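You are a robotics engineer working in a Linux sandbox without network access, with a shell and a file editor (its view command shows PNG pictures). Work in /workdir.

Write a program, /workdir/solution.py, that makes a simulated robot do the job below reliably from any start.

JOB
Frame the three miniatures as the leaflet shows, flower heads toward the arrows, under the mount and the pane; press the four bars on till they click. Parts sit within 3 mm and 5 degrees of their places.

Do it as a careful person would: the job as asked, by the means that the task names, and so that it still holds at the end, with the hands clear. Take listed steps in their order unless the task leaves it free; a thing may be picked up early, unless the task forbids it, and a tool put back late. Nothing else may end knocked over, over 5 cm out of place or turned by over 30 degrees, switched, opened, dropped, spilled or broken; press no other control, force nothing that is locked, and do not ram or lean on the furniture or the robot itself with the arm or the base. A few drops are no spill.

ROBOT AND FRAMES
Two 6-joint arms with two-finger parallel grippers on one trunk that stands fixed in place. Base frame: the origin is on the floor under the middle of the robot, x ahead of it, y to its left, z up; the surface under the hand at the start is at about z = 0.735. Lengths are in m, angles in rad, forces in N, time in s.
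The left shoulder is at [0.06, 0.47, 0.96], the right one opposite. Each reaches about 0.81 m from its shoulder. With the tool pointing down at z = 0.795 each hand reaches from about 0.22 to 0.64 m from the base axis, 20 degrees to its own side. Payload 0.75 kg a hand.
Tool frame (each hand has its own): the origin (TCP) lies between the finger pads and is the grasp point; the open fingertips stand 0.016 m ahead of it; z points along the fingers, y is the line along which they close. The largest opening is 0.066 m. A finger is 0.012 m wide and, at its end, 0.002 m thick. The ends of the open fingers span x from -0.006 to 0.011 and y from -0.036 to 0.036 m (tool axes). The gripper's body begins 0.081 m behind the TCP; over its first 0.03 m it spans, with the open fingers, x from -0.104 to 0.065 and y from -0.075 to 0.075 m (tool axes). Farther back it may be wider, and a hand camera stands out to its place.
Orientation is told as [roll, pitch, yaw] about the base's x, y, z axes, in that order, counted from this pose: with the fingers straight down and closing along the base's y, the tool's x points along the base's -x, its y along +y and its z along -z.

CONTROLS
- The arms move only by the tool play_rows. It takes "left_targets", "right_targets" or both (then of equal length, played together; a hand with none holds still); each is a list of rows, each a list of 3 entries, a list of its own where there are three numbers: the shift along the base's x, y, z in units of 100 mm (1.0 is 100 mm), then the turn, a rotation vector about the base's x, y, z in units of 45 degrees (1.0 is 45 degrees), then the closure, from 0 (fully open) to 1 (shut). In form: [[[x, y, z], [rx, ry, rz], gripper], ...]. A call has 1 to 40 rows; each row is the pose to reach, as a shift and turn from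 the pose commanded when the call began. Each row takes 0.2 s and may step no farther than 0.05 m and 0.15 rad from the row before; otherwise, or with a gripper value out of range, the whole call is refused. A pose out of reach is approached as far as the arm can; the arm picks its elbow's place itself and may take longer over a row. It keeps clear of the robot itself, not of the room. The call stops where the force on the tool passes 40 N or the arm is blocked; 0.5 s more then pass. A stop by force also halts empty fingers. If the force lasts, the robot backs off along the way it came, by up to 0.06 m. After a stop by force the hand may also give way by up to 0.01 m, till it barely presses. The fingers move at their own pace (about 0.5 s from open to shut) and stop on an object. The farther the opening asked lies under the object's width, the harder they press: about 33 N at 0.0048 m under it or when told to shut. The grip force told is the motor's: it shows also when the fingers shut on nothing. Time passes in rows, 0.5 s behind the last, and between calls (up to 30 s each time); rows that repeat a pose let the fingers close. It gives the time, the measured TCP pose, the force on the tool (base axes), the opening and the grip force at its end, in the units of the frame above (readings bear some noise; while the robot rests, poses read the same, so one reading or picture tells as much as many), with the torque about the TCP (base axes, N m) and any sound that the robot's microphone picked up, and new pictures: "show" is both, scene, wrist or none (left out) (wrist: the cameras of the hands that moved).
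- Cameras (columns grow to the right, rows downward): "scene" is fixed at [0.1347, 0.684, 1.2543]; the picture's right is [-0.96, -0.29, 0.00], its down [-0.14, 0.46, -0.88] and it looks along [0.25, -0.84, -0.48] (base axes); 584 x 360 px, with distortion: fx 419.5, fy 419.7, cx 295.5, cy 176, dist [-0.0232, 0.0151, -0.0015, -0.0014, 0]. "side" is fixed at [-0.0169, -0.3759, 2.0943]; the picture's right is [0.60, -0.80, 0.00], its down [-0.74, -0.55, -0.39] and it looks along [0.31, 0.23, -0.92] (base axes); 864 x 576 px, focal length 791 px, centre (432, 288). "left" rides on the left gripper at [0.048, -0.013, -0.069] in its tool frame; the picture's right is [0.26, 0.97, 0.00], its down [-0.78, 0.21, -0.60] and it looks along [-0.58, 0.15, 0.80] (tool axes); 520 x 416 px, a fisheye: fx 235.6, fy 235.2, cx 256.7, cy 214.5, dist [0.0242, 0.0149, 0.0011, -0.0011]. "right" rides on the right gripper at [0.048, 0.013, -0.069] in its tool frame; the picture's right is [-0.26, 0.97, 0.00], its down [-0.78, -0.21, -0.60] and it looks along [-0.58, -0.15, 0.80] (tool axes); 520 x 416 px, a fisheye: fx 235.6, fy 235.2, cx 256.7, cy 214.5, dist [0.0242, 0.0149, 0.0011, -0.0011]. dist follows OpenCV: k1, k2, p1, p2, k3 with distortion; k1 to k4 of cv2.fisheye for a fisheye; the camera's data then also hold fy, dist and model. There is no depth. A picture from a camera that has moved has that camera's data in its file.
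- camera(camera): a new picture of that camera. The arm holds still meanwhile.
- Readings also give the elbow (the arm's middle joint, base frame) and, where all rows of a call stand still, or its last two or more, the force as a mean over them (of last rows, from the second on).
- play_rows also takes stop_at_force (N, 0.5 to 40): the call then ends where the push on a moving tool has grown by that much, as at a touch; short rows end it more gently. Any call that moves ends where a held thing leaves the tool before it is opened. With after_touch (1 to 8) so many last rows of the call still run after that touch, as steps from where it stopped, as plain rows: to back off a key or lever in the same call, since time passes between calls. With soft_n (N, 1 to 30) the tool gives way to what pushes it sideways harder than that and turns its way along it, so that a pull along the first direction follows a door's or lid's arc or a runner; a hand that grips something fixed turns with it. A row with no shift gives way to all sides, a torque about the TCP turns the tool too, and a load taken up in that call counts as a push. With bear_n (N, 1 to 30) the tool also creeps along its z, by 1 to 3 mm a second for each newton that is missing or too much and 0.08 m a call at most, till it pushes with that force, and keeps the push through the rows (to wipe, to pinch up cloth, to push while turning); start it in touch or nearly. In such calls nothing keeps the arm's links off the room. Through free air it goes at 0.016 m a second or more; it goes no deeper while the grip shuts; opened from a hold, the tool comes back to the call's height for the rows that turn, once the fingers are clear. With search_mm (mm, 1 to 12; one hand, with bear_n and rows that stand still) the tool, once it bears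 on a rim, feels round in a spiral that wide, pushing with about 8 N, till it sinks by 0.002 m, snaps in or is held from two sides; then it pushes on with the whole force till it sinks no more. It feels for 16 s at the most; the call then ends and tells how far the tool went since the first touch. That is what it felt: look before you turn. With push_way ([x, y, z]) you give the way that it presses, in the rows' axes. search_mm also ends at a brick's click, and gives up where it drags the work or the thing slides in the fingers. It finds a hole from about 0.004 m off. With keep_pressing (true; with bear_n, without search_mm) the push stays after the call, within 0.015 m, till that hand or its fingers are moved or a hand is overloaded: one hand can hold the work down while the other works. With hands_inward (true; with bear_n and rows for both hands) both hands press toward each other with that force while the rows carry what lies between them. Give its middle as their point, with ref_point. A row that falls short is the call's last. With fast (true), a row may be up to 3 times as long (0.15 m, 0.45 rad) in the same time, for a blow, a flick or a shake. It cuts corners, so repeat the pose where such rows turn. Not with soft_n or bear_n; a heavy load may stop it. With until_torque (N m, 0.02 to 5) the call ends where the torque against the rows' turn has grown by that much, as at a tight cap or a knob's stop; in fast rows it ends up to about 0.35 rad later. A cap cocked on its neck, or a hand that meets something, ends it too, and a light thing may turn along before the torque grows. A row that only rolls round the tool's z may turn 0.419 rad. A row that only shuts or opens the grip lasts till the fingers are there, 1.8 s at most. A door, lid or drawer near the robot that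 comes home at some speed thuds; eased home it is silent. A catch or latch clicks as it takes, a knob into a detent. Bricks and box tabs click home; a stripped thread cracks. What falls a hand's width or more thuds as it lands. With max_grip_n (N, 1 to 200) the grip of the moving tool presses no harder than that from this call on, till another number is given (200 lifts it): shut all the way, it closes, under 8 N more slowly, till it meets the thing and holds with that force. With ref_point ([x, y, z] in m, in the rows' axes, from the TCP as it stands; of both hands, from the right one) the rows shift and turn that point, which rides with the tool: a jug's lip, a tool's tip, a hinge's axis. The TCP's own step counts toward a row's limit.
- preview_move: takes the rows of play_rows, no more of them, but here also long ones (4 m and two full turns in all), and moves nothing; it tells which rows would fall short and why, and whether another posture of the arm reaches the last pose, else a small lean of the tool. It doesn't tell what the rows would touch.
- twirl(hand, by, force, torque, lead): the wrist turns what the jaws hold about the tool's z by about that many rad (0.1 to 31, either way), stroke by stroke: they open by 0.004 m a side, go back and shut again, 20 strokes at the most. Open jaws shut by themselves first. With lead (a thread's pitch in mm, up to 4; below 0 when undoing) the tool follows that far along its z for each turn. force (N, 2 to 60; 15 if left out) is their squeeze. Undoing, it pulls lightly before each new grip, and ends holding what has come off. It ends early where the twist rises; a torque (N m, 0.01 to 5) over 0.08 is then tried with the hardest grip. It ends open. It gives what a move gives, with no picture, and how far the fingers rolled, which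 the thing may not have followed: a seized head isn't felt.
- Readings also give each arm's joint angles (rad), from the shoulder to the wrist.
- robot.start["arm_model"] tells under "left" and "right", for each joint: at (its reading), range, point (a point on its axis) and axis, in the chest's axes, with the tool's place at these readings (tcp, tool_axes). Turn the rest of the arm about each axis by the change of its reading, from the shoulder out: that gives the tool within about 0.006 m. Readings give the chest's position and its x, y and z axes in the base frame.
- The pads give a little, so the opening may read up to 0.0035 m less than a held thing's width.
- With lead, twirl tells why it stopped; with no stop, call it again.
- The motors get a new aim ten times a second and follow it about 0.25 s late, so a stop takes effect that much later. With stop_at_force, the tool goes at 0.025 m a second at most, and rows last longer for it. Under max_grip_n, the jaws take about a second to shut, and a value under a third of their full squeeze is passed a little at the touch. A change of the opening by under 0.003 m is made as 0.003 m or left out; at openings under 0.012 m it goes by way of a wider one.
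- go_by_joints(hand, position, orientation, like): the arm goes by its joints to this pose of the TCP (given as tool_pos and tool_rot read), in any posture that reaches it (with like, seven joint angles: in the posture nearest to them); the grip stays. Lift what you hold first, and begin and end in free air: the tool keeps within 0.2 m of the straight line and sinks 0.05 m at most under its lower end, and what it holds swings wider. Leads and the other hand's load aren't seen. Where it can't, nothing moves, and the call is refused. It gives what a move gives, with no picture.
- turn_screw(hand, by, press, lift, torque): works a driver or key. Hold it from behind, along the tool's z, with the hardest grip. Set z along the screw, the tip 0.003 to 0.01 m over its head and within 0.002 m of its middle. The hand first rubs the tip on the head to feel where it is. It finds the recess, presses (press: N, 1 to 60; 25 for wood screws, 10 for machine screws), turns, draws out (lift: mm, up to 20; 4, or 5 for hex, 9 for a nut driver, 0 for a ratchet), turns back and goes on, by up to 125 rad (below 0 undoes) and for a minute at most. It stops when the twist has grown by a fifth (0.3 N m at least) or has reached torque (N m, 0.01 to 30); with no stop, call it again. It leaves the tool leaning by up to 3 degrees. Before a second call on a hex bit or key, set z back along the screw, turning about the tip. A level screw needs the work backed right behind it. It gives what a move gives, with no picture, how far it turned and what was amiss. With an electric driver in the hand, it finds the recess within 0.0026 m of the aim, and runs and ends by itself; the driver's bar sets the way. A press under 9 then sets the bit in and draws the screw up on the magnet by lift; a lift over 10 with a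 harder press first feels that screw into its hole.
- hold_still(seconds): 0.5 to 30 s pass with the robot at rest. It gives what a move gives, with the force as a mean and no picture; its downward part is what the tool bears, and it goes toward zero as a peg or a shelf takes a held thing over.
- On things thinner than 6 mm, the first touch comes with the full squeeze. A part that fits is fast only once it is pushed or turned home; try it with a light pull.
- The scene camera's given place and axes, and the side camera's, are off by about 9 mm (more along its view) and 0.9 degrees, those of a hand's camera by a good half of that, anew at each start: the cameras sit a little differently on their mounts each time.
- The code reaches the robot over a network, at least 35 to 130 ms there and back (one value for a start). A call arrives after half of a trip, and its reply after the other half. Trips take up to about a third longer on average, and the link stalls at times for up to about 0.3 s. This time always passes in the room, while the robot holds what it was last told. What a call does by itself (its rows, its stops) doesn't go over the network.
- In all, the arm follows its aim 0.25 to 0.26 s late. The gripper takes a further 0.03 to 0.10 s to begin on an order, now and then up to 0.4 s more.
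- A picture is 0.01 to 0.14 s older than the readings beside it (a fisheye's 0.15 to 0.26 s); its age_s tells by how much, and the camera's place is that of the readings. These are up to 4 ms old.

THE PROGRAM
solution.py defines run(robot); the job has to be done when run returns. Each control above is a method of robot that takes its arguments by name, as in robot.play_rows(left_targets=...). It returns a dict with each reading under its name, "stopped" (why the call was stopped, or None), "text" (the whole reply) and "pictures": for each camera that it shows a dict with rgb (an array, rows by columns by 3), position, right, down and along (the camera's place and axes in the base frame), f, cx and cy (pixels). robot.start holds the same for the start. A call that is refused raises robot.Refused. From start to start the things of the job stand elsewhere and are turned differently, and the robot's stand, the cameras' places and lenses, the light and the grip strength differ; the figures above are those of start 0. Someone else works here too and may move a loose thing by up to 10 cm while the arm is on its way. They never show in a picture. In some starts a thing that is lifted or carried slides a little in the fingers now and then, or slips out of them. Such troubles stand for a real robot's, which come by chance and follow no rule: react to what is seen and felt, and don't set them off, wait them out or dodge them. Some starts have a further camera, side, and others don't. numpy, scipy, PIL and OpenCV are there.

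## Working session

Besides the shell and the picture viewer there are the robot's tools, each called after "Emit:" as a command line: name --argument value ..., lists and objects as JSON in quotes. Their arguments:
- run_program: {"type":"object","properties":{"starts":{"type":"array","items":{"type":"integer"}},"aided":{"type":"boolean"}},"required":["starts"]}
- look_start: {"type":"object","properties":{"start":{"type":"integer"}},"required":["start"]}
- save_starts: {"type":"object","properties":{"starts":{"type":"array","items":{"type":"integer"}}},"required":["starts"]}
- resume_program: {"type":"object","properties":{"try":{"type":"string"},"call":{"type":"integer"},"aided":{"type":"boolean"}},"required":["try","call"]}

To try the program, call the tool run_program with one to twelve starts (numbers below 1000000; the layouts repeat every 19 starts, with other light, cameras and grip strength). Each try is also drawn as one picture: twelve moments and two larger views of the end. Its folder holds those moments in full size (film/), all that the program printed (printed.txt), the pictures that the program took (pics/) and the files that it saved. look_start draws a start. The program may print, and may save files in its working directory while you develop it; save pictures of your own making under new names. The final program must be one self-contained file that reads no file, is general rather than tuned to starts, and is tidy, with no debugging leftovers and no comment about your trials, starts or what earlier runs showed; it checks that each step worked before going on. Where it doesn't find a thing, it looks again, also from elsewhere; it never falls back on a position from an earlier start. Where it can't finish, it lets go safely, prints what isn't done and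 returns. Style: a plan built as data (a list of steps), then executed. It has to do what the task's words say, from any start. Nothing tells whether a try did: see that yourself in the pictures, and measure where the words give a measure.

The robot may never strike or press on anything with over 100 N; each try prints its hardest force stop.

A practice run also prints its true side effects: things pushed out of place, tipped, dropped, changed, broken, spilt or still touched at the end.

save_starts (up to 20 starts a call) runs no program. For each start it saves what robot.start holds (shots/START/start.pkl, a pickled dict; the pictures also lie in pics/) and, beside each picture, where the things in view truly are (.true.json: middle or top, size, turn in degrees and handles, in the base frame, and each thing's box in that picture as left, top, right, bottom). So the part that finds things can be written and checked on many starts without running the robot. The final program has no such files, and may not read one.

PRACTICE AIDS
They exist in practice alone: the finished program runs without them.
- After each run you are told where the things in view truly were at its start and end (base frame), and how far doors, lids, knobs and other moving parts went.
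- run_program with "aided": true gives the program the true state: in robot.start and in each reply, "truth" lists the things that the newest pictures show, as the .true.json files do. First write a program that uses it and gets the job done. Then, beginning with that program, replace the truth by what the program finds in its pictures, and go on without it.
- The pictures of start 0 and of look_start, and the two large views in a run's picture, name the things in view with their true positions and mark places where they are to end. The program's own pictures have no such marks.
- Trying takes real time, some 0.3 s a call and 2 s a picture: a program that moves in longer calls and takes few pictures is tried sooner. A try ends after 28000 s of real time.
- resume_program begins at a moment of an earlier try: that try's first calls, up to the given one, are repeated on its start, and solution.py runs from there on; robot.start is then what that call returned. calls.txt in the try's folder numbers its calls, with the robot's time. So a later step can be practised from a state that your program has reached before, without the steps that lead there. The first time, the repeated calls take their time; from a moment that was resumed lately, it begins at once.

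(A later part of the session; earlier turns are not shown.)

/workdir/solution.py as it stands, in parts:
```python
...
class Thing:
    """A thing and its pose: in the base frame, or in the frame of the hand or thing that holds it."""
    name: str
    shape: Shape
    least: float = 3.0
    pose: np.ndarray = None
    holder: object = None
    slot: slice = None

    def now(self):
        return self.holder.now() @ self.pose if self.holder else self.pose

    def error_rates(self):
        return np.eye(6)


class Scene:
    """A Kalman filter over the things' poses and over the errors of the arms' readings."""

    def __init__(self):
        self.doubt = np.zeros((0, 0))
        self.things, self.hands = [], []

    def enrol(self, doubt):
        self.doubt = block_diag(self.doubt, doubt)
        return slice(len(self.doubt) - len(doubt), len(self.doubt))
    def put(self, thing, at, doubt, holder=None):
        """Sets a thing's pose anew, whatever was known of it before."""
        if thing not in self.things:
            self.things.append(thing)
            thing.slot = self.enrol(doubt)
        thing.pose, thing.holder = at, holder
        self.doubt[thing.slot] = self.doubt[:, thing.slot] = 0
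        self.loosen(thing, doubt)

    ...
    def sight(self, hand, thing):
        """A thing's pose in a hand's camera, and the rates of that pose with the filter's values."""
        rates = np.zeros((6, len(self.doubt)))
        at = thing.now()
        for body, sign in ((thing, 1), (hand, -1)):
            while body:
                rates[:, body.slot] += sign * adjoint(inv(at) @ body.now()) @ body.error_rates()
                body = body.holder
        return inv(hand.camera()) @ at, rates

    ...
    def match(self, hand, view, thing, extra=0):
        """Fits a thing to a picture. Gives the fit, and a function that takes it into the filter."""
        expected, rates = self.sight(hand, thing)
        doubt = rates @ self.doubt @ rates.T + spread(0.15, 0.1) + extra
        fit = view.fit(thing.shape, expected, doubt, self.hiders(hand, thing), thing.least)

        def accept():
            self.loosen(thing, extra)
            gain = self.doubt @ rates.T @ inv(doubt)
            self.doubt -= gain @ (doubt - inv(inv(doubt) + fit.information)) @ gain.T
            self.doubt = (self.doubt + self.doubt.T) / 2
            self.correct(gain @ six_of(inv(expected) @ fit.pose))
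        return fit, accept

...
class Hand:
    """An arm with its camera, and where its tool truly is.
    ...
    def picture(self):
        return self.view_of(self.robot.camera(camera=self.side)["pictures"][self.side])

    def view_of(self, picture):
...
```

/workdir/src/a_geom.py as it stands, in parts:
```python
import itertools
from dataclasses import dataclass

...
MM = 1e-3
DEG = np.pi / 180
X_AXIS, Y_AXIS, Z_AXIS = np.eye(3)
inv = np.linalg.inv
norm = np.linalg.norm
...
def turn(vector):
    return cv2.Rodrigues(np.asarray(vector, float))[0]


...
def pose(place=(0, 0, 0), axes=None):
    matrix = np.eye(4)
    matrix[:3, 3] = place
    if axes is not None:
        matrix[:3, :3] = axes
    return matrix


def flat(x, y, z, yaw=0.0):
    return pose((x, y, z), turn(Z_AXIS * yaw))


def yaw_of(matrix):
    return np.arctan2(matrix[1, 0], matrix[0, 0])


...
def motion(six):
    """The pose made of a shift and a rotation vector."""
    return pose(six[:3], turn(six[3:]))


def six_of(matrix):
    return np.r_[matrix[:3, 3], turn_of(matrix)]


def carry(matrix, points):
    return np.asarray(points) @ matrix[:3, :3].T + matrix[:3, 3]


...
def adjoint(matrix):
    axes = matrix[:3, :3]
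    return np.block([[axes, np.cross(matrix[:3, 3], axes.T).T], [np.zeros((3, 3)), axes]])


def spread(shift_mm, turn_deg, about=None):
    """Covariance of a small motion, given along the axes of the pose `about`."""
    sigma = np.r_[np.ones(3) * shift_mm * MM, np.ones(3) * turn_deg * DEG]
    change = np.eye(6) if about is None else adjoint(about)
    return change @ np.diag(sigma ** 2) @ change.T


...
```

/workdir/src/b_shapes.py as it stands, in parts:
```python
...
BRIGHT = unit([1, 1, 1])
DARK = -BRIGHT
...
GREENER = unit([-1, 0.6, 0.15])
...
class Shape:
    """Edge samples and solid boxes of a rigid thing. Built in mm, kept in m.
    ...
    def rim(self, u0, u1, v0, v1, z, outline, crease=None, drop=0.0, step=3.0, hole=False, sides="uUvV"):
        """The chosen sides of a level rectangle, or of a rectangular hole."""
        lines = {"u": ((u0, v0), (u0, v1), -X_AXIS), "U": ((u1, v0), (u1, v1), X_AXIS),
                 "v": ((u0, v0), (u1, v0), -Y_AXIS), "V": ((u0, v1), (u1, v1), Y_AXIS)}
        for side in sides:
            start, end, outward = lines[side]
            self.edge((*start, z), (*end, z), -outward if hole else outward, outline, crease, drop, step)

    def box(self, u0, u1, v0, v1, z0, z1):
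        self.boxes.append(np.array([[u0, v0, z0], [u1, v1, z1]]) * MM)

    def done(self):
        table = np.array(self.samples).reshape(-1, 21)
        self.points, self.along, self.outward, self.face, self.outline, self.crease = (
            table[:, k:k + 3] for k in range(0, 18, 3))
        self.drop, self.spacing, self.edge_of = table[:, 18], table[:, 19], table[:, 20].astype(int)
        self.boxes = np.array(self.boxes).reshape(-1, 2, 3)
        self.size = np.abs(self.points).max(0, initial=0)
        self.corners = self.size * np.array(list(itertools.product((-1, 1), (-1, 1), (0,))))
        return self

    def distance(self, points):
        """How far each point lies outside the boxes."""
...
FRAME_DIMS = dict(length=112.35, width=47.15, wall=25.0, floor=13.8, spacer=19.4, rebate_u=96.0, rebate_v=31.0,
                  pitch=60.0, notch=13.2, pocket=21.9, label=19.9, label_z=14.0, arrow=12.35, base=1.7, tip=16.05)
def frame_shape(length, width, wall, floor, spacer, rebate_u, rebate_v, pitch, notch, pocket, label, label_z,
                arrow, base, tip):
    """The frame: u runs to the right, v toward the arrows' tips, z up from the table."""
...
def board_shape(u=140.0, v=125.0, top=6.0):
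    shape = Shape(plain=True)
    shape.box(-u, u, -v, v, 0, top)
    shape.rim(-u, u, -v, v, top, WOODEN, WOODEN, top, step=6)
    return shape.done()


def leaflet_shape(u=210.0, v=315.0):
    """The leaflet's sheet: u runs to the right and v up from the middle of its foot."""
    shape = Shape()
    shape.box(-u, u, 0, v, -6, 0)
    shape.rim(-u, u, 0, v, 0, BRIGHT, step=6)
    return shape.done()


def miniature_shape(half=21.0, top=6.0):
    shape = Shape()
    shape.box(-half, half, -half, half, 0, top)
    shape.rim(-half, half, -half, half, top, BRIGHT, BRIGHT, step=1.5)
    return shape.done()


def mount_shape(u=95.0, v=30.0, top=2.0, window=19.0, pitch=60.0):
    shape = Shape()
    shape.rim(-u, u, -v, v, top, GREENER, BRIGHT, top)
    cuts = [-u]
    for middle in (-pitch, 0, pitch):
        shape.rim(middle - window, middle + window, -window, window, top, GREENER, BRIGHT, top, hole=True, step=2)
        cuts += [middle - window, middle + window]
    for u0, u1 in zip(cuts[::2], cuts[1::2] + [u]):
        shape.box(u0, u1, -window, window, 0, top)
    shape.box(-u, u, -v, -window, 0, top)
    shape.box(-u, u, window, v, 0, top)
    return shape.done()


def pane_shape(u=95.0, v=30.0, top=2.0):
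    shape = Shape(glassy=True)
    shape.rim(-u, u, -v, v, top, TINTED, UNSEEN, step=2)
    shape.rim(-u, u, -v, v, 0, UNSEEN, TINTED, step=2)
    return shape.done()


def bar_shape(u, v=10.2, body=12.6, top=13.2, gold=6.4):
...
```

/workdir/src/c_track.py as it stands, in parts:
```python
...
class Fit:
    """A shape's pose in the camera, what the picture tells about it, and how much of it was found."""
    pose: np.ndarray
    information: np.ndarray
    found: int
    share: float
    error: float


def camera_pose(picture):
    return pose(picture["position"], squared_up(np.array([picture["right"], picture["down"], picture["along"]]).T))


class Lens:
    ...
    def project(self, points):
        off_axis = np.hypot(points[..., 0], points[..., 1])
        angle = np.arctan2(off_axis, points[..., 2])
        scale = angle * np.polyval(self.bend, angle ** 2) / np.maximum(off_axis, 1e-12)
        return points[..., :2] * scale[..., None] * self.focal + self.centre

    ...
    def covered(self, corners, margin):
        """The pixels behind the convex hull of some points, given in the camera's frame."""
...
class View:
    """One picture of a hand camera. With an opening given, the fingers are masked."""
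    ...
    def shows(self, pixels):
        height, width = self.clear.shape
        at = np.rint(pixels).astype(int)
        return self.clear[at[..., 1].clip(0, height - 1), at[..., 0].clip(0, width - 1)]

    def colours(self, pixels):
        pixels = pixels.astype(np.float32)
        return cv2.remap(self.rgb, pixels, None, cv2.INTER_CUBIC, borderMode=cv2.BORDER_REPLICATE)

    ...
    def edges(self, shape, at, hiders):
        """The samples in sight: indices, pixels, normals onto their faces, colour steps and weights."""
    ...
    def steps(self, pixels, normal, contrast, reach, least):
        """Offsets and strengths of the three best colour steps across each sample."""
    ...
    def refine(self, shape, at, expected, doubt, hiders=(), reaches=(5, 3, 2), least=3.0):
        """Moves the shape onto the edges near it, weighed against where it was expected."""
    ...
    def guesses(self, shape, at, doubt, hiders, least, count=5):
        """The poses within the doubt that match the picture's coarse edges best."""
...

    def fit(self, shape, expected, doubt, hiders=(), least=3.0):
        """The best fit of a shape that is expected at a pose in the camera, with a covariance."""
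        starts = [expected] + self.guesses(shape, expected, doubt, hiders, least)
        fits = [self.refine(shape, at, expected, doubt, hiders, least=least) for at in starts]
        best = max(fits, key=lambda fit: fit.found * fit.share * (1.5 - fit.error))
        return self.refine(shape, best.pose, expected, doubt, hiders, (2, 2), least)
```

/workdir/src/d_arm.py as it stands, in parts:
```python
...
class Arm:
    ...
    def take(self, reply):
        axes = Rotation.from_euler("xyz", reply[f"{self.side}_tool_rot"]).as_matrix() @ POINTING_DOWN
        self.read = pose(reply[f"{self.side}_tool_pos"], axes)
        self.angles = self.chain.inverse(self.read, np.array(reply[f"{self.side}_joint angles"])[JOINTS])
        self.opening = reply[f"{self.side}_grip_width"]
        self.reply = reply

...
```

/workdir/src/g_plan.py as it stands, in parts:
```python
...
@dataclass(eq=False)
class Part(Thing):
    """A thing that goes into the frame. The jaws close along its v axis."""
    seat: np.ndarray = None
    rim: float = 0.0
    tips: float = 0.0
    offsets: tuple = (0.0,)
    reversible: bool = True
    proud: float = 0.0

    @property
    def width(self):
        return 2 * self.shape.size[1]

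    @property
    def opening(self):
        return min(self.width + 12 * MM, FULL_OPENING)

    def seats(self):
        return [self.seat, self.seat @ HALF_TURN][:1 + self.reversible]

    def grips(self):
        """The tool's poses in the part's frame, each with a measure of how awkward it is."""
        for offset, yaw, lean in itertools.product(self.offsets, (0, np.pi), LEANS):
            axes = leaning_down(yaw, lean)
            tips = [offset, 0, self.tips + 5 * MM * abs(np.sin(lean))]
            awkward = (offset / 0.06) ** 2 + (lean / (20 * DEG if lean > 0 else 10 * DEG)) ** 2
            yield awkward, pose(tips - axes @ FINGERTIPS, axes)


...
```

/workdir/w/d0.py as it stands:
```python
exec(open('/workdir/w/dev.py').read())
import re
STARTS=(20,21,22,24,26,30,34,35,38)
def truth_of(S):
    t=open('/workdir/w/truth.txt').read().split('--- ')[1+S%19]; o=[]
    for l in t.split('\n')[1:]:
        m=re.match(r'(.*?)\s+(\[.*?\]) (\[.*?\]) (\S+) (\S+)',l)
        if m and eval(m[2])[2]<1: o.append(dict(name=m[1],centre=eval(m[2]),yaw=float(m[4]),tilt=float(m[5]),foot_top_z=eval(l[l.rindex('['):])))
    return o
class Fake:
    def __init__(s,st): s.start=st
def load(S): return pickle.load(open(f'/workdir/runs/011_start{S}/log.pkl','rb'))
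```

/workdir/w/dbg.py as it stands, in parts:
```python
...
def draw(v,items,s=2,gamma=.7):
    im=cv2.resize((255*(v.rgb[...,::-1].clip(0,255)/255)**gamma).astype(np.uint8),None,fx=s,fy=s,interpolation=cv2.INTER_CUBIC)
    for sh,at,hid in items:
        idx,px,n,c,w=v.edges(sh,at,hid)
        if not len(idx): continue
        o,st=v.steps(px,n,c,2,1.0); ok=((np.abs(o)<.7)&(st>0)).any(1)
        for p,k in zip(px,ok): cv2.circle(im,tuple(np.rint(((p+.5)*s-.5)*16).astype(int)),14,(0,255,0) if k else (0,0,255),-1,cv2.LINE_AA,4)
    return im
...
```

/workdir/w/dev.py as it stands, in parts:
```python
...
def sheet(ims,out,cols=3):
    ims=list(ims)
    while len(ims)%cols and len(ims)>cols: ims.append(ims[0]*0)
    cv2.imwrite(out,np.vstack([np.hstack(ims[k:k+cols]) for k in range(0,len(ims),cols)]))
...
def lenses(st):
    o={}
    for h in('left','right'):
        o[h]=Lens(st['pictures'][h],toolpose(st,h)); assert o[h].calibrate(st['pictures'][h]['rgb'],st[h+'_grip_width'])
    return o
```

View /workdir/w/a.png

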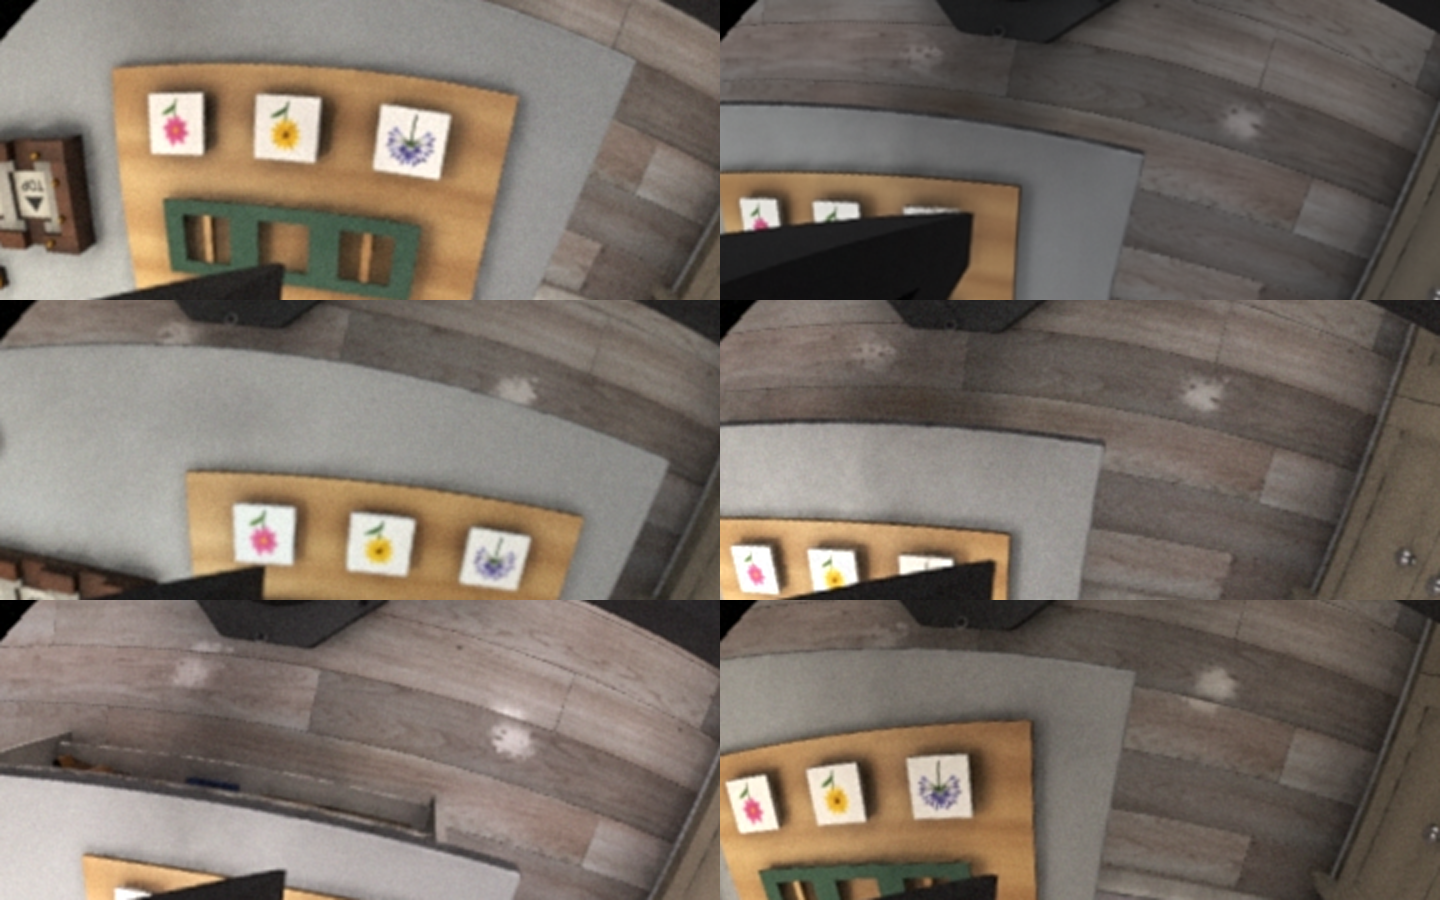

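```bash
cd /workdir; mkdir -p w/old; cp src/*.py w/old/
python3 - <<'E'
import re
s=open('src/b_shapes.py').read()
a=s.index('def leaflet_shape'); b=s.index('def miniature_shape')
s=s[:a]+'''DRAWN_WINDOWS = np.array([(u, 67.5, 0) for u in (125.5, 151.5, 177.5)]) * MM


def leaflet_shape(u=210.0, v=305.0):
    """The leaflet's sheet with its drawing from above: u runs to the right and v up from the middle of its foot."""
    shape = Shape()
    shape.box(-u, u, 0, v, -6, 0)
    shape.rim(-u, u, 2, v / 2, 0, BRIGHT, step=6, sides="uUv")
    shape.rim(106, 197, 48.5, 86.5, 0, DARK)
    return shape.done()


'''+s[b:]
s=s.replace('''        self.corners = self.size * np.array(list(itertools.product((-1, 1), (-1, 1), (0,))))
''','''        self.corners = self.size * np.array(list(itertools.product((-1, 1), (-1, 1), (0,))))
        extents = np.vstack([self.points, *self.boxes])
        self.hull = np.array(list(itertools.product(*zip(extents.min(0), extents.max(0)))))
''')
s=s.replace("shape.rim(-u, u, -v, v, top, GREENER, BRIGHT, top)\n","shape.rim(-u, u, -v, v, top, GREENER, BRIGHT, top)\n")
open('src/b_shapes.py','w').write(s)
s=open('src/c_track.py').read()
s=s.rstrip()+'''

    def scan(self, shape, camera, rest, yaws, low, high, least, count=6):
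        """The poses that match best, of a shape that lies in some place and turn on a part of the table."""
        step = np.clip(shape.size[:2].max() / 10, 2.5 * MM, 4 * MM)
        cells = np.ceil((high - low) / step / 8).astype(int)
        coarse, fine = (np.stack(np.meshgrid(*(start + (np.arange(n * split) + 0.5) * step * 8 / split
                                               for start, n in zip(low, cells)), [0.0]), -1)[:, :, 0]
                        for split in (1, 8))
        soft = np.log(cv2.GaussianBlur(self.rgb, (0, 0), 1.0) + 10)
        soft[~self.clear] = np.nan
        into, eye = inv(camera), (camera[:3, 3] - fine).astype(np.float32)

        def chart(point):
            pixels = self.project(carry(into, coarse + point)).astype(np.float32)
            return cv2.remap(soft, cv2.resize(pixels, tuple(cells * 8)), None, cv2.INTER_NEAREST,
                             borderMode=cv2.BORDER_REPLICATE)

        some = np.unique(np.linspace(0, len(shape.points) - 1, 36).astype(int))
        scores = np.zeros((len(yaws), *fine.shape[:2]), np.float32)
        for score, yaw in zip(scores, yaws):
            at = flat(0, 0, 0, yaw) @ rest
            for k, point, outward in zip(some, carry(at, shape.points[some]), shape.outward[some] @ at[:3, :3].T):
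                rise = chart(point - 0.8 * step * outward) - chart(point + 0.8 * step * outward)
                outline, crease = (rise @ way[k].astype(np.float32) for way in (shape.outline, shape.crease))
                rise = np.where(eye @ outward.astype(np.float32) > point @ outward, crease, outline)
                score += np.nan_to_num(np.tanh(rise / (0.08 * least)))
        best, poses = scores.max(0), []
        for _ in range(count):
            cell = np.unravel_index(best.argmax(), best.shape)
            poses.append(flat(*fine[cell], yaws[scores[:, cell[0], cell[1]].argmax()]) @ rest)
            best[norm(fine - fine[cell], axis=2) < 5 * step] = -np.inf
        return poses
'''
open('src/c_track.py','w').write(s)
E
cat > src/e_scene.py <<'E'
# ---------------------------------------------------------------- what is known about the scene

TABLE = 0.735


@dataclass(eq=False)
class Thing:
    """A thing and its pose: in the base frame, or in the frame of the hand or thing that holds it.

    `rest` is its pose when it lies over the base's origin, `slack` how far its height and tilts may differ
    from that, `turns` the yaws to look for, and `whole` the share of it that has to be in sight to know it.
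    """
    name: str
    shape: Shape
    rest: np.ndarray = None
    slack: tuple = (0.3, 0.1, 0.1)
    turns: tuple = (-180, 0)
    whole: float = 0.9
    least: float = 3.0
    pose: np.ndarray = None
    holder: object = None
    slot: slice = None

    def now(self):
        return self.holder.now() @ self.pose if self.holder else self.pose

    def error_rates(self):
        return np.eye(6)

    def lying(self, shift_mm, yaw_deg):
        """The covariance of the pose of the thing, lying about a place and a yaw."""
        height, roll, pitch = self.slack
        return spread([shift_mm, shift_mm, height], [roll, pitch, yaw_deg], inv(pose(axes=self.rest[:3, :3])))

    def accepts(self, view, at):
        """The pose of this thing if it is what a shape of its kind was fitted to, otherwise None."""
        return at


class Scene:
    """A Kalman filter over the things' poses and over the errors of the arms' readings."""

    def __init__(self):
        self.doubt = np.zeros((0, 0))
        self.things, self.hands = [], []

    def enrol(self, doubt):
        self.doubt = block_diag(self.doubt, doubt)
        return slice(len(self.doubt) - len(doubt), len(self.doubt))

    def put(self, thing, at, doubt, holder=None):
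        """Sets a thing's pose anew, whatever was known of it before."""
        if thing not in self.things:
            self.things.append(thing)
        thing.pose, thing.holder, thing.slot = at, holder, thing.slot or self.enrol(doubt)
        self.doubt[thing.slot] = self.doubt[:, thing.slot] = 0
        self.loosen(thing, doubt)

    def loosen(self, thing, doubt):
        self.doubt[thing.slot, thing.slot] += doubt

    def sight(self, hand, thing):
        """A thing's pose in a hand's camera, and the rates of that pose with the filter's values."""
        rates = np.zeros((6, len(self.doubt)))
        at = thing.now()
        for body, sign in ((thing, 1), (hand, -1)):
            while body and body.slot:
                rates[:, body.slot] += sign * adjoint(inv(at) @ body.now()) @ body.error_rates()
                body = body.holder
        return inv(hand.camera()) @ at, rates

    def hiders(self, hand, thing):
        into = inv(hand.camera())
        return [(other.shape, into @ other.now()) for other in self.things if other.name != thing.name]

    def match(self, hand, view, thing, extra=0, start=None):
        """Fits a thing to a picture. Gives the fit, and a function that takes it into the filter."""
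        expected, rates = self.sight(hand, thing)
        doubt = rates @ self.doubt @ rates.T + spread(0.15, 0.1) + extra
        fit = view.fit(thing.shape, expected, doubt, self.hiders(hand, thing), thing.least, start)

        def accept():
            self.loosen(thing, extra)
            gain = self.doubt @ rates.T @ inv(doubt)
            self.doubt -= gain @ (doubt - inv(inv(doubt) + fit.information)) @ gain.T
            self.doubt = (self.doubt + self.doubt.T) / 2
            self.correct(gain @ six_of(inv(expected) @ fit.pose))
        return fit, accept

    def correct(self, change):
        for thing in self.things:
            thing.pose = thing.pose @ motion(change[thing.slot])
        for hand in self.hands:
            hand.errors += change[hand.slot]
            self.doubt[hand.slot, hand.slot][:6, :6] += np.eye(6) * (0.04 * norm(change[hand.slot][:6])) ** 2

    def discover(self, hand, view, thing, low, high):
        """Searches a picture for a thing that lies somewhere on a part of the table. Tells whether it was found."""
        camera, free = hand.camera(), copy.copy(view)
        for shape, at in self.hiders(hand, thing):
            if not shape.plain:
                free.clear = free.clear & ~view.lens.covered(carry(at, shape.hull), 0)
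        first, last = np.array(thing.turns) * DEG
        yaws = np.arange(first, last, min(8 * DEG, 4.5 * MM / thing.shape.size[0]))
        fits = []
        for at in free.scan(thing.shape, camera, thing.rest, yaws, low, high, thing.least):
            trial = replace(thing, pose=at, holder=None, slot=None)
            fit = self.match(hand, view, trial, thing.lying(6, 4))[0]
            whole = free.shows(view.project(carry(fit.pose, thing.shape.points))).mean()
            DBGF(thing, camera @ fit.pose, fit, whole)
            if fit.share > 0.6 and whole > thing.whole:
                fits.append(fit)
        for fit in sorted(fits, key=lambda fit: -fit.merit):
            at = thing.accepts(view, fit.pose)
            if at is not None:
                seen = camera @ at
                self.put(thing, flat(*seen[:2, 3], 0, yaw_of(seen)) @ thing.rest, thing.lying(100, 30))
                self.match(hand, view, thing, start=at)[1]()
                return True
        return False


E
sed -n '/^class Hand/,$p' w/old/e_scene.py >> src/e_scene.py
python3 - <<'E'
s=open('/workdir/src/c_track.py').read()
s=s.replace('''    error: float

''','''    error: float

    @property
    def merit(self):
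        return self.found * self.share * (1.5 - self.error)

''',1)
s=s.replace('''    def fit(self, shape, expected, doubt, hiders=(), least=3.0):
        """The best fit of a shape that is expected at a pose in the camera, with a covariance."""
        starts = [expected] + self.guesses(shape, expected, doubt, hiders, least)
        fits = [self.refine(shape, at, expected, doubt, hiders, least=least) for at in starts]
        best = max(fits, key=lambda fit: fit.found * fit.share * (1.5 - fit.error))
        return self.refine(shape, best.pose, expected, doubt, hiders, (2, 2), least)
''','''    def fit(self, shape, expected, doubt, hiders=(), least=3.0, start=None):
        """The best fit of a shape that is expected at a pose in the camera, with a covariance."""
        if start is None:
            starts = [expected] + self.guesses(shape, expected, doubt, hiders, least)
            fits = [self.refine(shape, at, expected, doubt, hiders, least=least) for at in starts]
            start = max(fits, key=lambda fit: fit.merit).pose
        return self.refine(shape, start, expected, doubt, hiders, (2, 2), least)
''')
open('/workdir/src/c_track.py','w').write(s)
s=open('/workdir/src/a_geom.py').read()
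s=s.replace("import itertools\nfrom dataclasses import dataclass","import copy\nimport itertools\nfrom dataclasses import dataclass, replace")
open('/workdir/src/a_geom.py','w').write(s)
E
cat > w/f6.py <<'E'
exec(open('/workdir/w/d0.py').read())
KEY=dict(frame='triple',leaflet='leaflet',board='board',mount='mount',pane='pane',long='long',short='short',mini='miniature')
def err(th,at,T):
    k=KEY[th.name.rstrip('0123')]; c=at[:3,3] if k!='leaflet' else at[:3,3]+[.062,0,0]
    t=min((t for t in T if k in t['name'] and (k=='board' or 'board' not in t['name'])),key=lambda t:norm(c[:2]-t['centre'][:2]))
    y=yaw_of(at)/DEG-t['yaw']-90*(k=='short'); m=90 if k=='miniature' else 360 if k=='triple' else 180
    return (c[:2]-t['centre'][:2])*1e3,(y+m/2)%m-m/2
C=[]
def DBGF(th,at,fit,whole): C.append((th,at,fit,whole))
def cat():
    lie=lambda z:flat(0,0,TABLE+z)
    L=[Thing('frame',frame_shape(**FRAME_DIMS),lie(0),turns=(-150,-30),whole=.7),
     Thing('leaflet',leaflet_shape(),pose((0,0,TABLE+MM),turn(X_AXIS*75*DEG)),(1,1,.2),(-110,-70),.5)]
    L+=[Thing('board%d'%k,board_shape(),lie(0),whole=.55) for k in(0,1)]
    L+=[Thing('mount',mount_shape(),lie(.009),(7,3,2),whole=.8)]
    L+=[Thing('mini%d'%k,miniature_shape(),lie(.007),(7,3,3),(-135,-45)) for k in(0,1,2)]
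    L+=[Thing('long%d'%k,bar_shape(112.4),lie(.003),(4,8,2),whole=.85) for k in(0,1)]
    L+=[Thing('short%d'%k,bar_shape(26),lie(.003),(4,8,8)) for k in(0,1)]
    L+=[Thing('pane',pane_shape(),lie(.009),(7,3,2),whole=.8,least=1.)]
    return L
for S in [int(a) for a in sys.argv[1:]] or STARTS:
    st,log=load(S); T=truth_of(S); sc=Scene(); H={s:Hand(Fake(st),sc,s) for s in('left','right')}; L=cat(); t0=time.time(); print('== start',S)
    for i in (4,0,3,1,5,7,6):
        side,rep,pic=log[i]; h=H[side]; h.arm.take(rep); v=h.view_of(pic); s=''
        for th in list(sc.things):
            fit,acc=sc.match(h,v,th)
            if fit.share>.45 and fit.found>=10: acc()
            elif fit.found>=10: s+=' !%s:%.2f'%(th.name,fit.share)
        c=h.camera()[:3,3]
        for th in L:
            if th in sc.things or (th.name[-1] in '12' and L[L.index(th)-1] not in sc.things): continue
            C.clear(); ok=sc.discover(h,v,th,np.array([.18,c[1]-.35]),np.array([.8,c[1]+.35]))
            if ok: e=err(th,th.now(),T); f=max((x for x in C if x[3]>th.whole and x[2].share>.6),key=lambda x:x[2].merit); s+=' %s%s(%.2f/%d w%.2f)'%('' if norm(e[0])<45 and abs(e[1])<8 else 'FALSE-',th.name,f[2].share,f[2].found,f[3])
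            for _,at,f,w in C:
                e=err(th,at,T)
                if norm(e[0])>45 and f.share>.5 and w>th.whole and not ok: s+=' [f %s %.2f/%d]'%(th.name,f.share,f.found)
                if norm(e[0])<25 and abs(e[1])<8 and not ok and w>th.whole: s+=' [miss %s %.2f/%d]'%(th.name,f.share,f.found); break
        print(' v%d'%i,s)
    print(' end %.0fs'%(time.time()-t0),' '.join('%s(%.0f,%.0f,%.1f z%.0f)'%(th.name,*err(th,th.now(),T)[0],err(th,th.now(),T)[1],(th.now()[2,3]-TABLE)*1e3) if th in sc.things else 'NO-'+th.name for th in L))
E
sed -i 's/^class Part(Thing)/class Part(Thing)/' src/g_plan.py; export OMP_NUM_THREADS=1 OPENBLAS_NUM_THREADS=1; (python3 w/f6.py 20 > /tmp/o1 2>&1 &  python3 w/f6.py 24 >/tmp/o2 2>&1; wait); cat /tmp/o1 /tmp/o2
```

```text
== start 20
 v4  frame(0.98/214 w0.83) leaflet(0.91/83 w0.78) FALSE-board0(0.89/63 w0.78) FALSE-board1(0.73/44 w0.94) mount(0.92/50 w1.00) mini0(1.00/25 w1.00) mini1(1.00/22 w1.00) FALSE-mini2(0.73/16 w0.97) long0(0.79/117 w0.92) long1(0.70/68 w0.86) short0(1.00/33 w1.00) short1(0.77/28 w1.00)
 v0  [f pane 0.52/33] [f pane 0.54/37]
 v3 
 v1  [f pane 0.50/30] [f pane 0.55/31] [f pane 0.51/29]
 v5  !board0:0.29
 v7  [f pane 0.54/48]
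 v6  !board0:0.24 [f pane 0.51/41]
 end 36s frame(2,-5,-0.3 z0) leaflet(3,-6,-0.7 z1) board0(12,-21,89.3 z-0) board1(-81,11,5.4 z0) mount(5,-5,-1.0 z15) mini0(3,-5,-0.9 z11) mini1(4,-4,-0.9 z11) mini2(95,-33,-1.2 z-1) long0(-0,-6,-0.1 z5) long1(-3,-9,-1.1 z7) short0(0,-3,-0.6 z6) short1(-1,-4,-1.0 z6) NO-pane
== start 24
 v4  frame(0.99/262 w0.85) leaflet(0.88/85 w0.81) board0(1.00/71 w0.74) FALSE-board1(0.77/38 w0.68) mount(0.91/57 w0.92) mini0(1.00/28 w1.00) mini1(1.00/24 w1.00) FALSE-mini2(0.75/19 w1.00) long0(1.00/105 w1.00) FALSE-long1(0.62/74 w0.87) short0(0.74/26 w1.00) [f pane 0.54/36]
 v0  [f pane 0.53/26] [f pane 0.50/26]
 v3  FALSE-short1(0.67/34 w1.00)
 v1  [f pane 0.52/31]
 v5 
 v7  FALSE-pane(0.67/64 w0.96)
 v6 
 end 36s frame(-0,-1,-0.2 z0) leaflet(1,-1,0.2 z2) board0(1,-1,0.3 z-0) board1(-21,-10,89.7 z-0) mount(-2,-0,-0.2 z15) mini0(-2,-1,-0.2 z11) mini1(-2,-0,-0.2 z11) mini2(43,-386,4.0 z1) long0(-1,-1,0.7 z3) long1(34,563,-3.1 z-0) short0(0,-1,-0.3 z6) short1(24,710,81.5 z2) pane(-245,-664,4.2 z20)
```

```bash
cd /workdir; python3 - <<'E'
s=open('w/f6.py').read()
s=s[:s.index('for S in [int')]
s+='''
def feats(v,th,fit,hid):
    idx,px,n,c,w=v.edges(th.shape,fit.pose,hid)
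    if len(idx)<8: return None
    o,st=v.steps(px,n,c,2,th.least); good=((np.abs(o)<1)*st).max(1)
    e=th.shape.edge_of[idx]; sh=[np.average(good[e==k]>0,weights=w[e==k]) for k in np.unique(e) if w[e==k].sum()>=3]
    lg=np.log(v.colours(np.stack([px+2.5*n,px-2.5*n],1)).clip(0)+10); rise=((lg[:,0]-lg[:,1])*c).sum(1)
    sz=th.shape.size; g=np.array([(a*sz[0],b*sz[1],sz[2]) for a in np.linspace(-.85,.85,9) for b in((-.4,0,.4) if 'o' in th.name and sz[2]>.01 and sz[1]<.02 else (-.85,.85))])
    col=np.median(v.colours(v.project(carry(fit.pose,g))[None])[0],0)
    return dict(share=fit.share,found=fit.found,err=fit.error,weak=min(sh,default=0),rise=np.average(np.tanh(rise/(.08*th.least)),weights=w),med=np.median(good),col=col)
R=[]
for S in [int(a) for a in sys.argv[2:]]:
    st,log=load(S); T=truth_of(S); sc=Scene(); H={s:Hand(Fake(st),sc,s) for s in('left','right')}; L=cat()
    for th in L:
        def acc(view,at,th=th):
            e=err(th,CAM@at,T); return at if norm(e[0])<(40 if len(sc.things)<3 else 20) and abs(e[1])<8 else None
        th.accepts=acc
    for i in (4,0,3,1,5,7,6):
        side,rep,pic=log[i]; h=H[side]; h.arm.take(rep); v=h.view_of(pic)
        for th in list(sc.things):
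            fit,acc=sc.match(h,v,th)
            if fit.share>.6 and fit.found>=10: acc()
        for th in L:
            CAM=h.camera(); c=CAM[:3,3]
            if th.name[-1] in '12' and L[L.index(th)-1] not in sc.things: continue
            was=th in sc.things
            if was: th=replace(th,slot=None); th.accepts=lambda v,a:None
            hid=sc.hiders(h,th); C.clear(); ok=sc.discover(h,v,th,np.array([.18,c[1]-.35]),np.array([.8,c[1]+.35]))
            for _,at,f,w in C:
                e=err(th,at,T); F=feats(v,th,f,hid)
                if F: R.append(dict(F,S=S,i=i,name=th.name,whole=w,d=norm(e[0]),yaw=e[1],at=at,pose=f.pose))
pickle.dump(R,open(sys.argv[1],'wb'))
'''
open('w/f7.py','w').write(s)
E
export OMP_NUM_THREADS=1 OPENBLAS_NUM_THREADS=1; time (python3 w/f7.py /tmp/r1.pkl 20 21 22 24 26 > /tmp/o1 2>&1 &  python3 w/f7.py /tmp/r2.pkl 30 34 35 38 >/tmp/o2 2>&1; wait); cat /tmp/o1 /tmp/o2
```

```text
Still running in the background as job /tmp/bash_jobs.1000/4b736c3e306d (pid 4976).
```

```bash
cd /workdir; cat /tmp/o1 /tmp/o2; cat > w/f8.py <<'E'
import pickle,numpy as np
np.set_printoptions(suppress=True,precision=2,linewidth=200)
R=pickle.load(open('/tmp/r1.pkl','rb'))+pickle.load(open('/tmp/r2.pkl','rb'))
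W=dict(frame=.7,leaflet=.5,board=.75,mount=.8,mini=.9,long=.8,short=.9,pane=.8)
for k,w in W.items():
    r=[x for x in R if x['name'].startswith(k) and x['whole']>w]
    tr=[x for x in r if x['d']<(15 if k not in('frame','leaflet','board') else 30) and abs(x['yaw'])<6]; fa=[x for x in r if x['d']>35 or abs(x['yaw'])>20]
    best={}
    for x in tr:
        key=(x['S'],x['i'],tuple(np.round(x['at'][:2,3]/.05)))
        if key not in best or x['share']>best[key]['share']: best[key]=x
    tr=list(best.values()); fa=[x for x in fa if x['share']>.5]
    print(k,len(tr),len(fa))
    for f in('share','weak','rise','err'):
        print('   %-6s true'%f,np.percentile([x[f] for x in tr],[0,10,25,50,100]) if tr else '',' false',np.percentile([x[f] for x in fa],[0,50,90,98,100]) if fa else '')
    f=lambda x:x['share']*x['rise']
    print('   prod   true',np.percentile([f(x) for x in tr],[0,10,25,50,100]),' false',np.sort([f(x) for x in fa])[-6:])
E
python3 w/f8.py
```

```text
frame 34 41
   share  true [0.28 0.55 0.94 0.98 1.  ]  false [0.52 0.65 0.71 0.78 0.84]
   weak   true [0.   0.   0.05 0.61 1.  ]  false [0.   0.   0.   0.02 0.1 ]
   rise   true [0.12 0.33 0.72 0.78 0.95]  false [0.31 0.46 0.54 0.59 0.69]
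   err    true [0.13 0.16 0.17 0.23 0.55]  false [0.2  0.27 0.32 0.4  0.49]
   prod   true [0.03 0.18 0.69 0.76 0.94]  false [0.36 0.36 0.36 0.36 0.37 0.59]
leaflet 42 139
   share  true [0.54 0.61 0.73 0.88 0.99]  false [0.5  0.59 0.71 0.8  0.89]
   weak   true [0. 0. 0. 0. 1.]  false [0.   0.05 0.28 0.42 0.55]
   rise   true [0.49 0.57 0.66 0.86 0.99]  false [0.19 0.49 0.66 0.81 0.9 ]
   err    true [0.11 0.12 0.14 0.22 0.54]  false [0.17 0.36 0.5  0.53 0.57]
   prod   true [0.28 0.37 0.47 0.74 0.91]  false [0.55 0.59 0.6  0.67 0.73 0.75]
board 33 91
   share  true [0.   0.36 0.85 1.   1.  ]  false [0.5  0.6  0.78 0.89 0.93]
   weak   true [0.   0.   0.45 1.   1.  ]  false [0.   0.   0.05 0.52 0.89]
   rise   true [0.   0.01 0.85 0.91 0.94]  false [-0.04  0.51  0.66  0.83  0.84]
   err    true [0.07 0.1  0.11 0.13 9.  ]  false [0.06 0.14 0.23 0.39 0.4 ]
   prod   true [0.   0.   0.7  0.91 0.94]  false [0.56 0.58 0.58 0.74 0.75 0.78]
mount 21 48
   share  true [0.76 0.86 0.91 0.93 0.96]  false [0.5  0.59 0.67 0.72 0.81]
   weak   true [0.   0.16 0.32 0.56 0.84]  false [0.   0.   0.   0.1  0.72]
   rise   true [0.51 0.75 0.8  0.87 0.93]  false [0.34 0.54 0.64 0.68 0.79]
   err    true [0.21 0.24 0.28 0.29 0.34]  false [0.17 0.29 0.37 0.39 0.42]
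   prod   true [0.44 0.65 0.75 0.8  0.89]  false [0.4  0.44 0.46 0.47 0.47 0.64]
mini 66 447
   share  true [0.57 1.   1.   1.   1.  ]  false [0.5  0.58 0.75 0.85 0.9 ]
   weak   true [0.31 1.   1.   1.   1.  ]  false [0.   0.08 0.42 0.57 0.82]
   rise   true [0.36 1.   1.   1.   1.  ]  false [0.13 0.51 0.72 0.83 0.87]
   err    true [0.05 0.07 0.08 0.09 0.33]  false [0.08 0.36 0.47 0.53 0.58]
   prod   true [0.2 1.  1.  1.  1. ]  false [0.67 0.67 0.68 0.68 0.73 0.73]
long 50 250
   share  true [0.57 0.69 0.76 0.81 1.  ]  false [0.5  0.61 0.77 0.84 0.97]
   weak   true [0.   0.   0.02 0.24 1.  ]  false [0.   0.02 0.65 0.85 0.94]
   rise   true [0.58 0.69 0.83 0.91 0.99]  false [0.17 0.58 0.77 0.84 0.9 ]
   err    true [0.08 0.12 0.19 0.26 0.47]  false [0.09 0.32 0.44 0.53 0.6 ]
   prod   true [0.36 0.52 0.62 0.74 0.99]  false [0.68 0.69 0.7  0.7  0.72 0.86]
short 47 265
   share  true [0.46 0.73 0.77 0.84 1.  ]  false [0.5  0.6  0.73 0.84 0.91]
   weak   true [0.   0.   0.   0.08 1.  ]  false [0.   0.   0.17 0.59 1.  ]
   rise   true [0.51 0.65 0.74 0.88 0.99]  false [0.21 0.55 0.83 0.95 0.96]
   err    true [0.12 0.14 0.19 0.25 0.62]  false [0.11 0.36 0.47 0.55 0.6 ]
   prod   true [0.24 0.51 0.59 0.77 0.99]  false [0.76 0.78 0.78 0.78 0.78 0.8 ]
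pane 0 83
   share  true   false [0.5  0.62 0.79 0.84 0.92]
   weak   true   false [0.   0.   0.07 0.34 0.43]
   rise   true   false [0.4  0.6  0.71 0.74 0.8 ]
   err    true   false [0.13 0.29 0.4  0.43 0.44]Traceback (most recent call last):
  File "/workdir/w/f8.py", line 17, in <module>
    print('   prod   true',np.percentile([f(x) for x in tr],[0,10,25,50,100]),' false',np.sort([f(x) for x in fa])[-6:])
                           ~~~~~~~~~~~~~^^^^^^^^^^^^^^^^^^^^^^^^^^^^^^^^^^^^^
    return _quantile_unchecked(
        a, q, axis, out, overwrite_input, method, keepdims, weights)
    return _ureduce(a,
                    func=_quantile_ureduce_func,
    ...<5 lines>...
                    overwrite_input=overwrite_input,
                    method=method)
    r = func(a, **kwargs)
    result = _quantile(arr,
                       quantiles=q,
    ...<2 lines>...
                       out=out,
                       weights=wgt)
    slices_having_nans = np.isnan(arr[-1, ...])
                                  ~~~^^^^^^^^^
IndexError: index -1 is out of bounds for axis 0 with size 0
```

```bash
cd /workdir; cat > /tmp/v.py <<'E'
exec(open('/workdir/w/d0.py').read())
R=pickle.load(open('/tmp/r1.pkl','rb'))+pickle.load(open('/tmp/r2.pkl','rb'))
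LS={}
def view(S,i):
    if S not in LS: st,log=load(S); LS[S]=(lenses(st),log)
    L,log=LS[S]; return View(L[log[i][0]],log[i][2]['rgb'],.066)
def crop(x,sh,w,h,s):
    v=view(x['S'],x['i']); c=v.project(x['pose'][:3,3]); im=draw(v,[],s); a=np.rint(c*s).astype(int)
    im=cv2.copyMakeBorder(im,h,h,w,w,0); im=im[a[1]+h//2:a[1]+h//2+h,a[0]+w//2:a[0]+w//2+w].copy()
    cv2.putText(im,'%d/%d %.2f'%(x['S'],x['i'],x['share']),(2,12),0,.45,(0,255,255)); return im
best={}
for x in R:
    if x['name'].startswith('short') and x['whole']>.9 and x['d']<15 and abs(x['yaw'])<8:
        key=(x['S'],x['i'],tuple(np.round(x['at'][:2,3]/.05)))
        if key not in best or x['share']>best[key]['share']: best[key]=x
fa=sorted((x for x in R if x['name'].startswith('short') and x['whole']>.9 and x['d']>35),key=lambda x:-x['share'])
sheet([crop(x,None,150,150,2) for x in list(best.values())[:40]+fa[:20]],'/workdir/w/a.png',10)
ims=[]
for S,i in((20,1),(21,1),(22,1),(26,2),(30,1),(34,1),(35,1),(38,2)):
    ims.append(draw(view(S,i),[],1)[:220,60:520])
sheet(ims,'/workdir/w/b.png',3)
E
python3 /tmp/v.py
```

```text
(no output)
```

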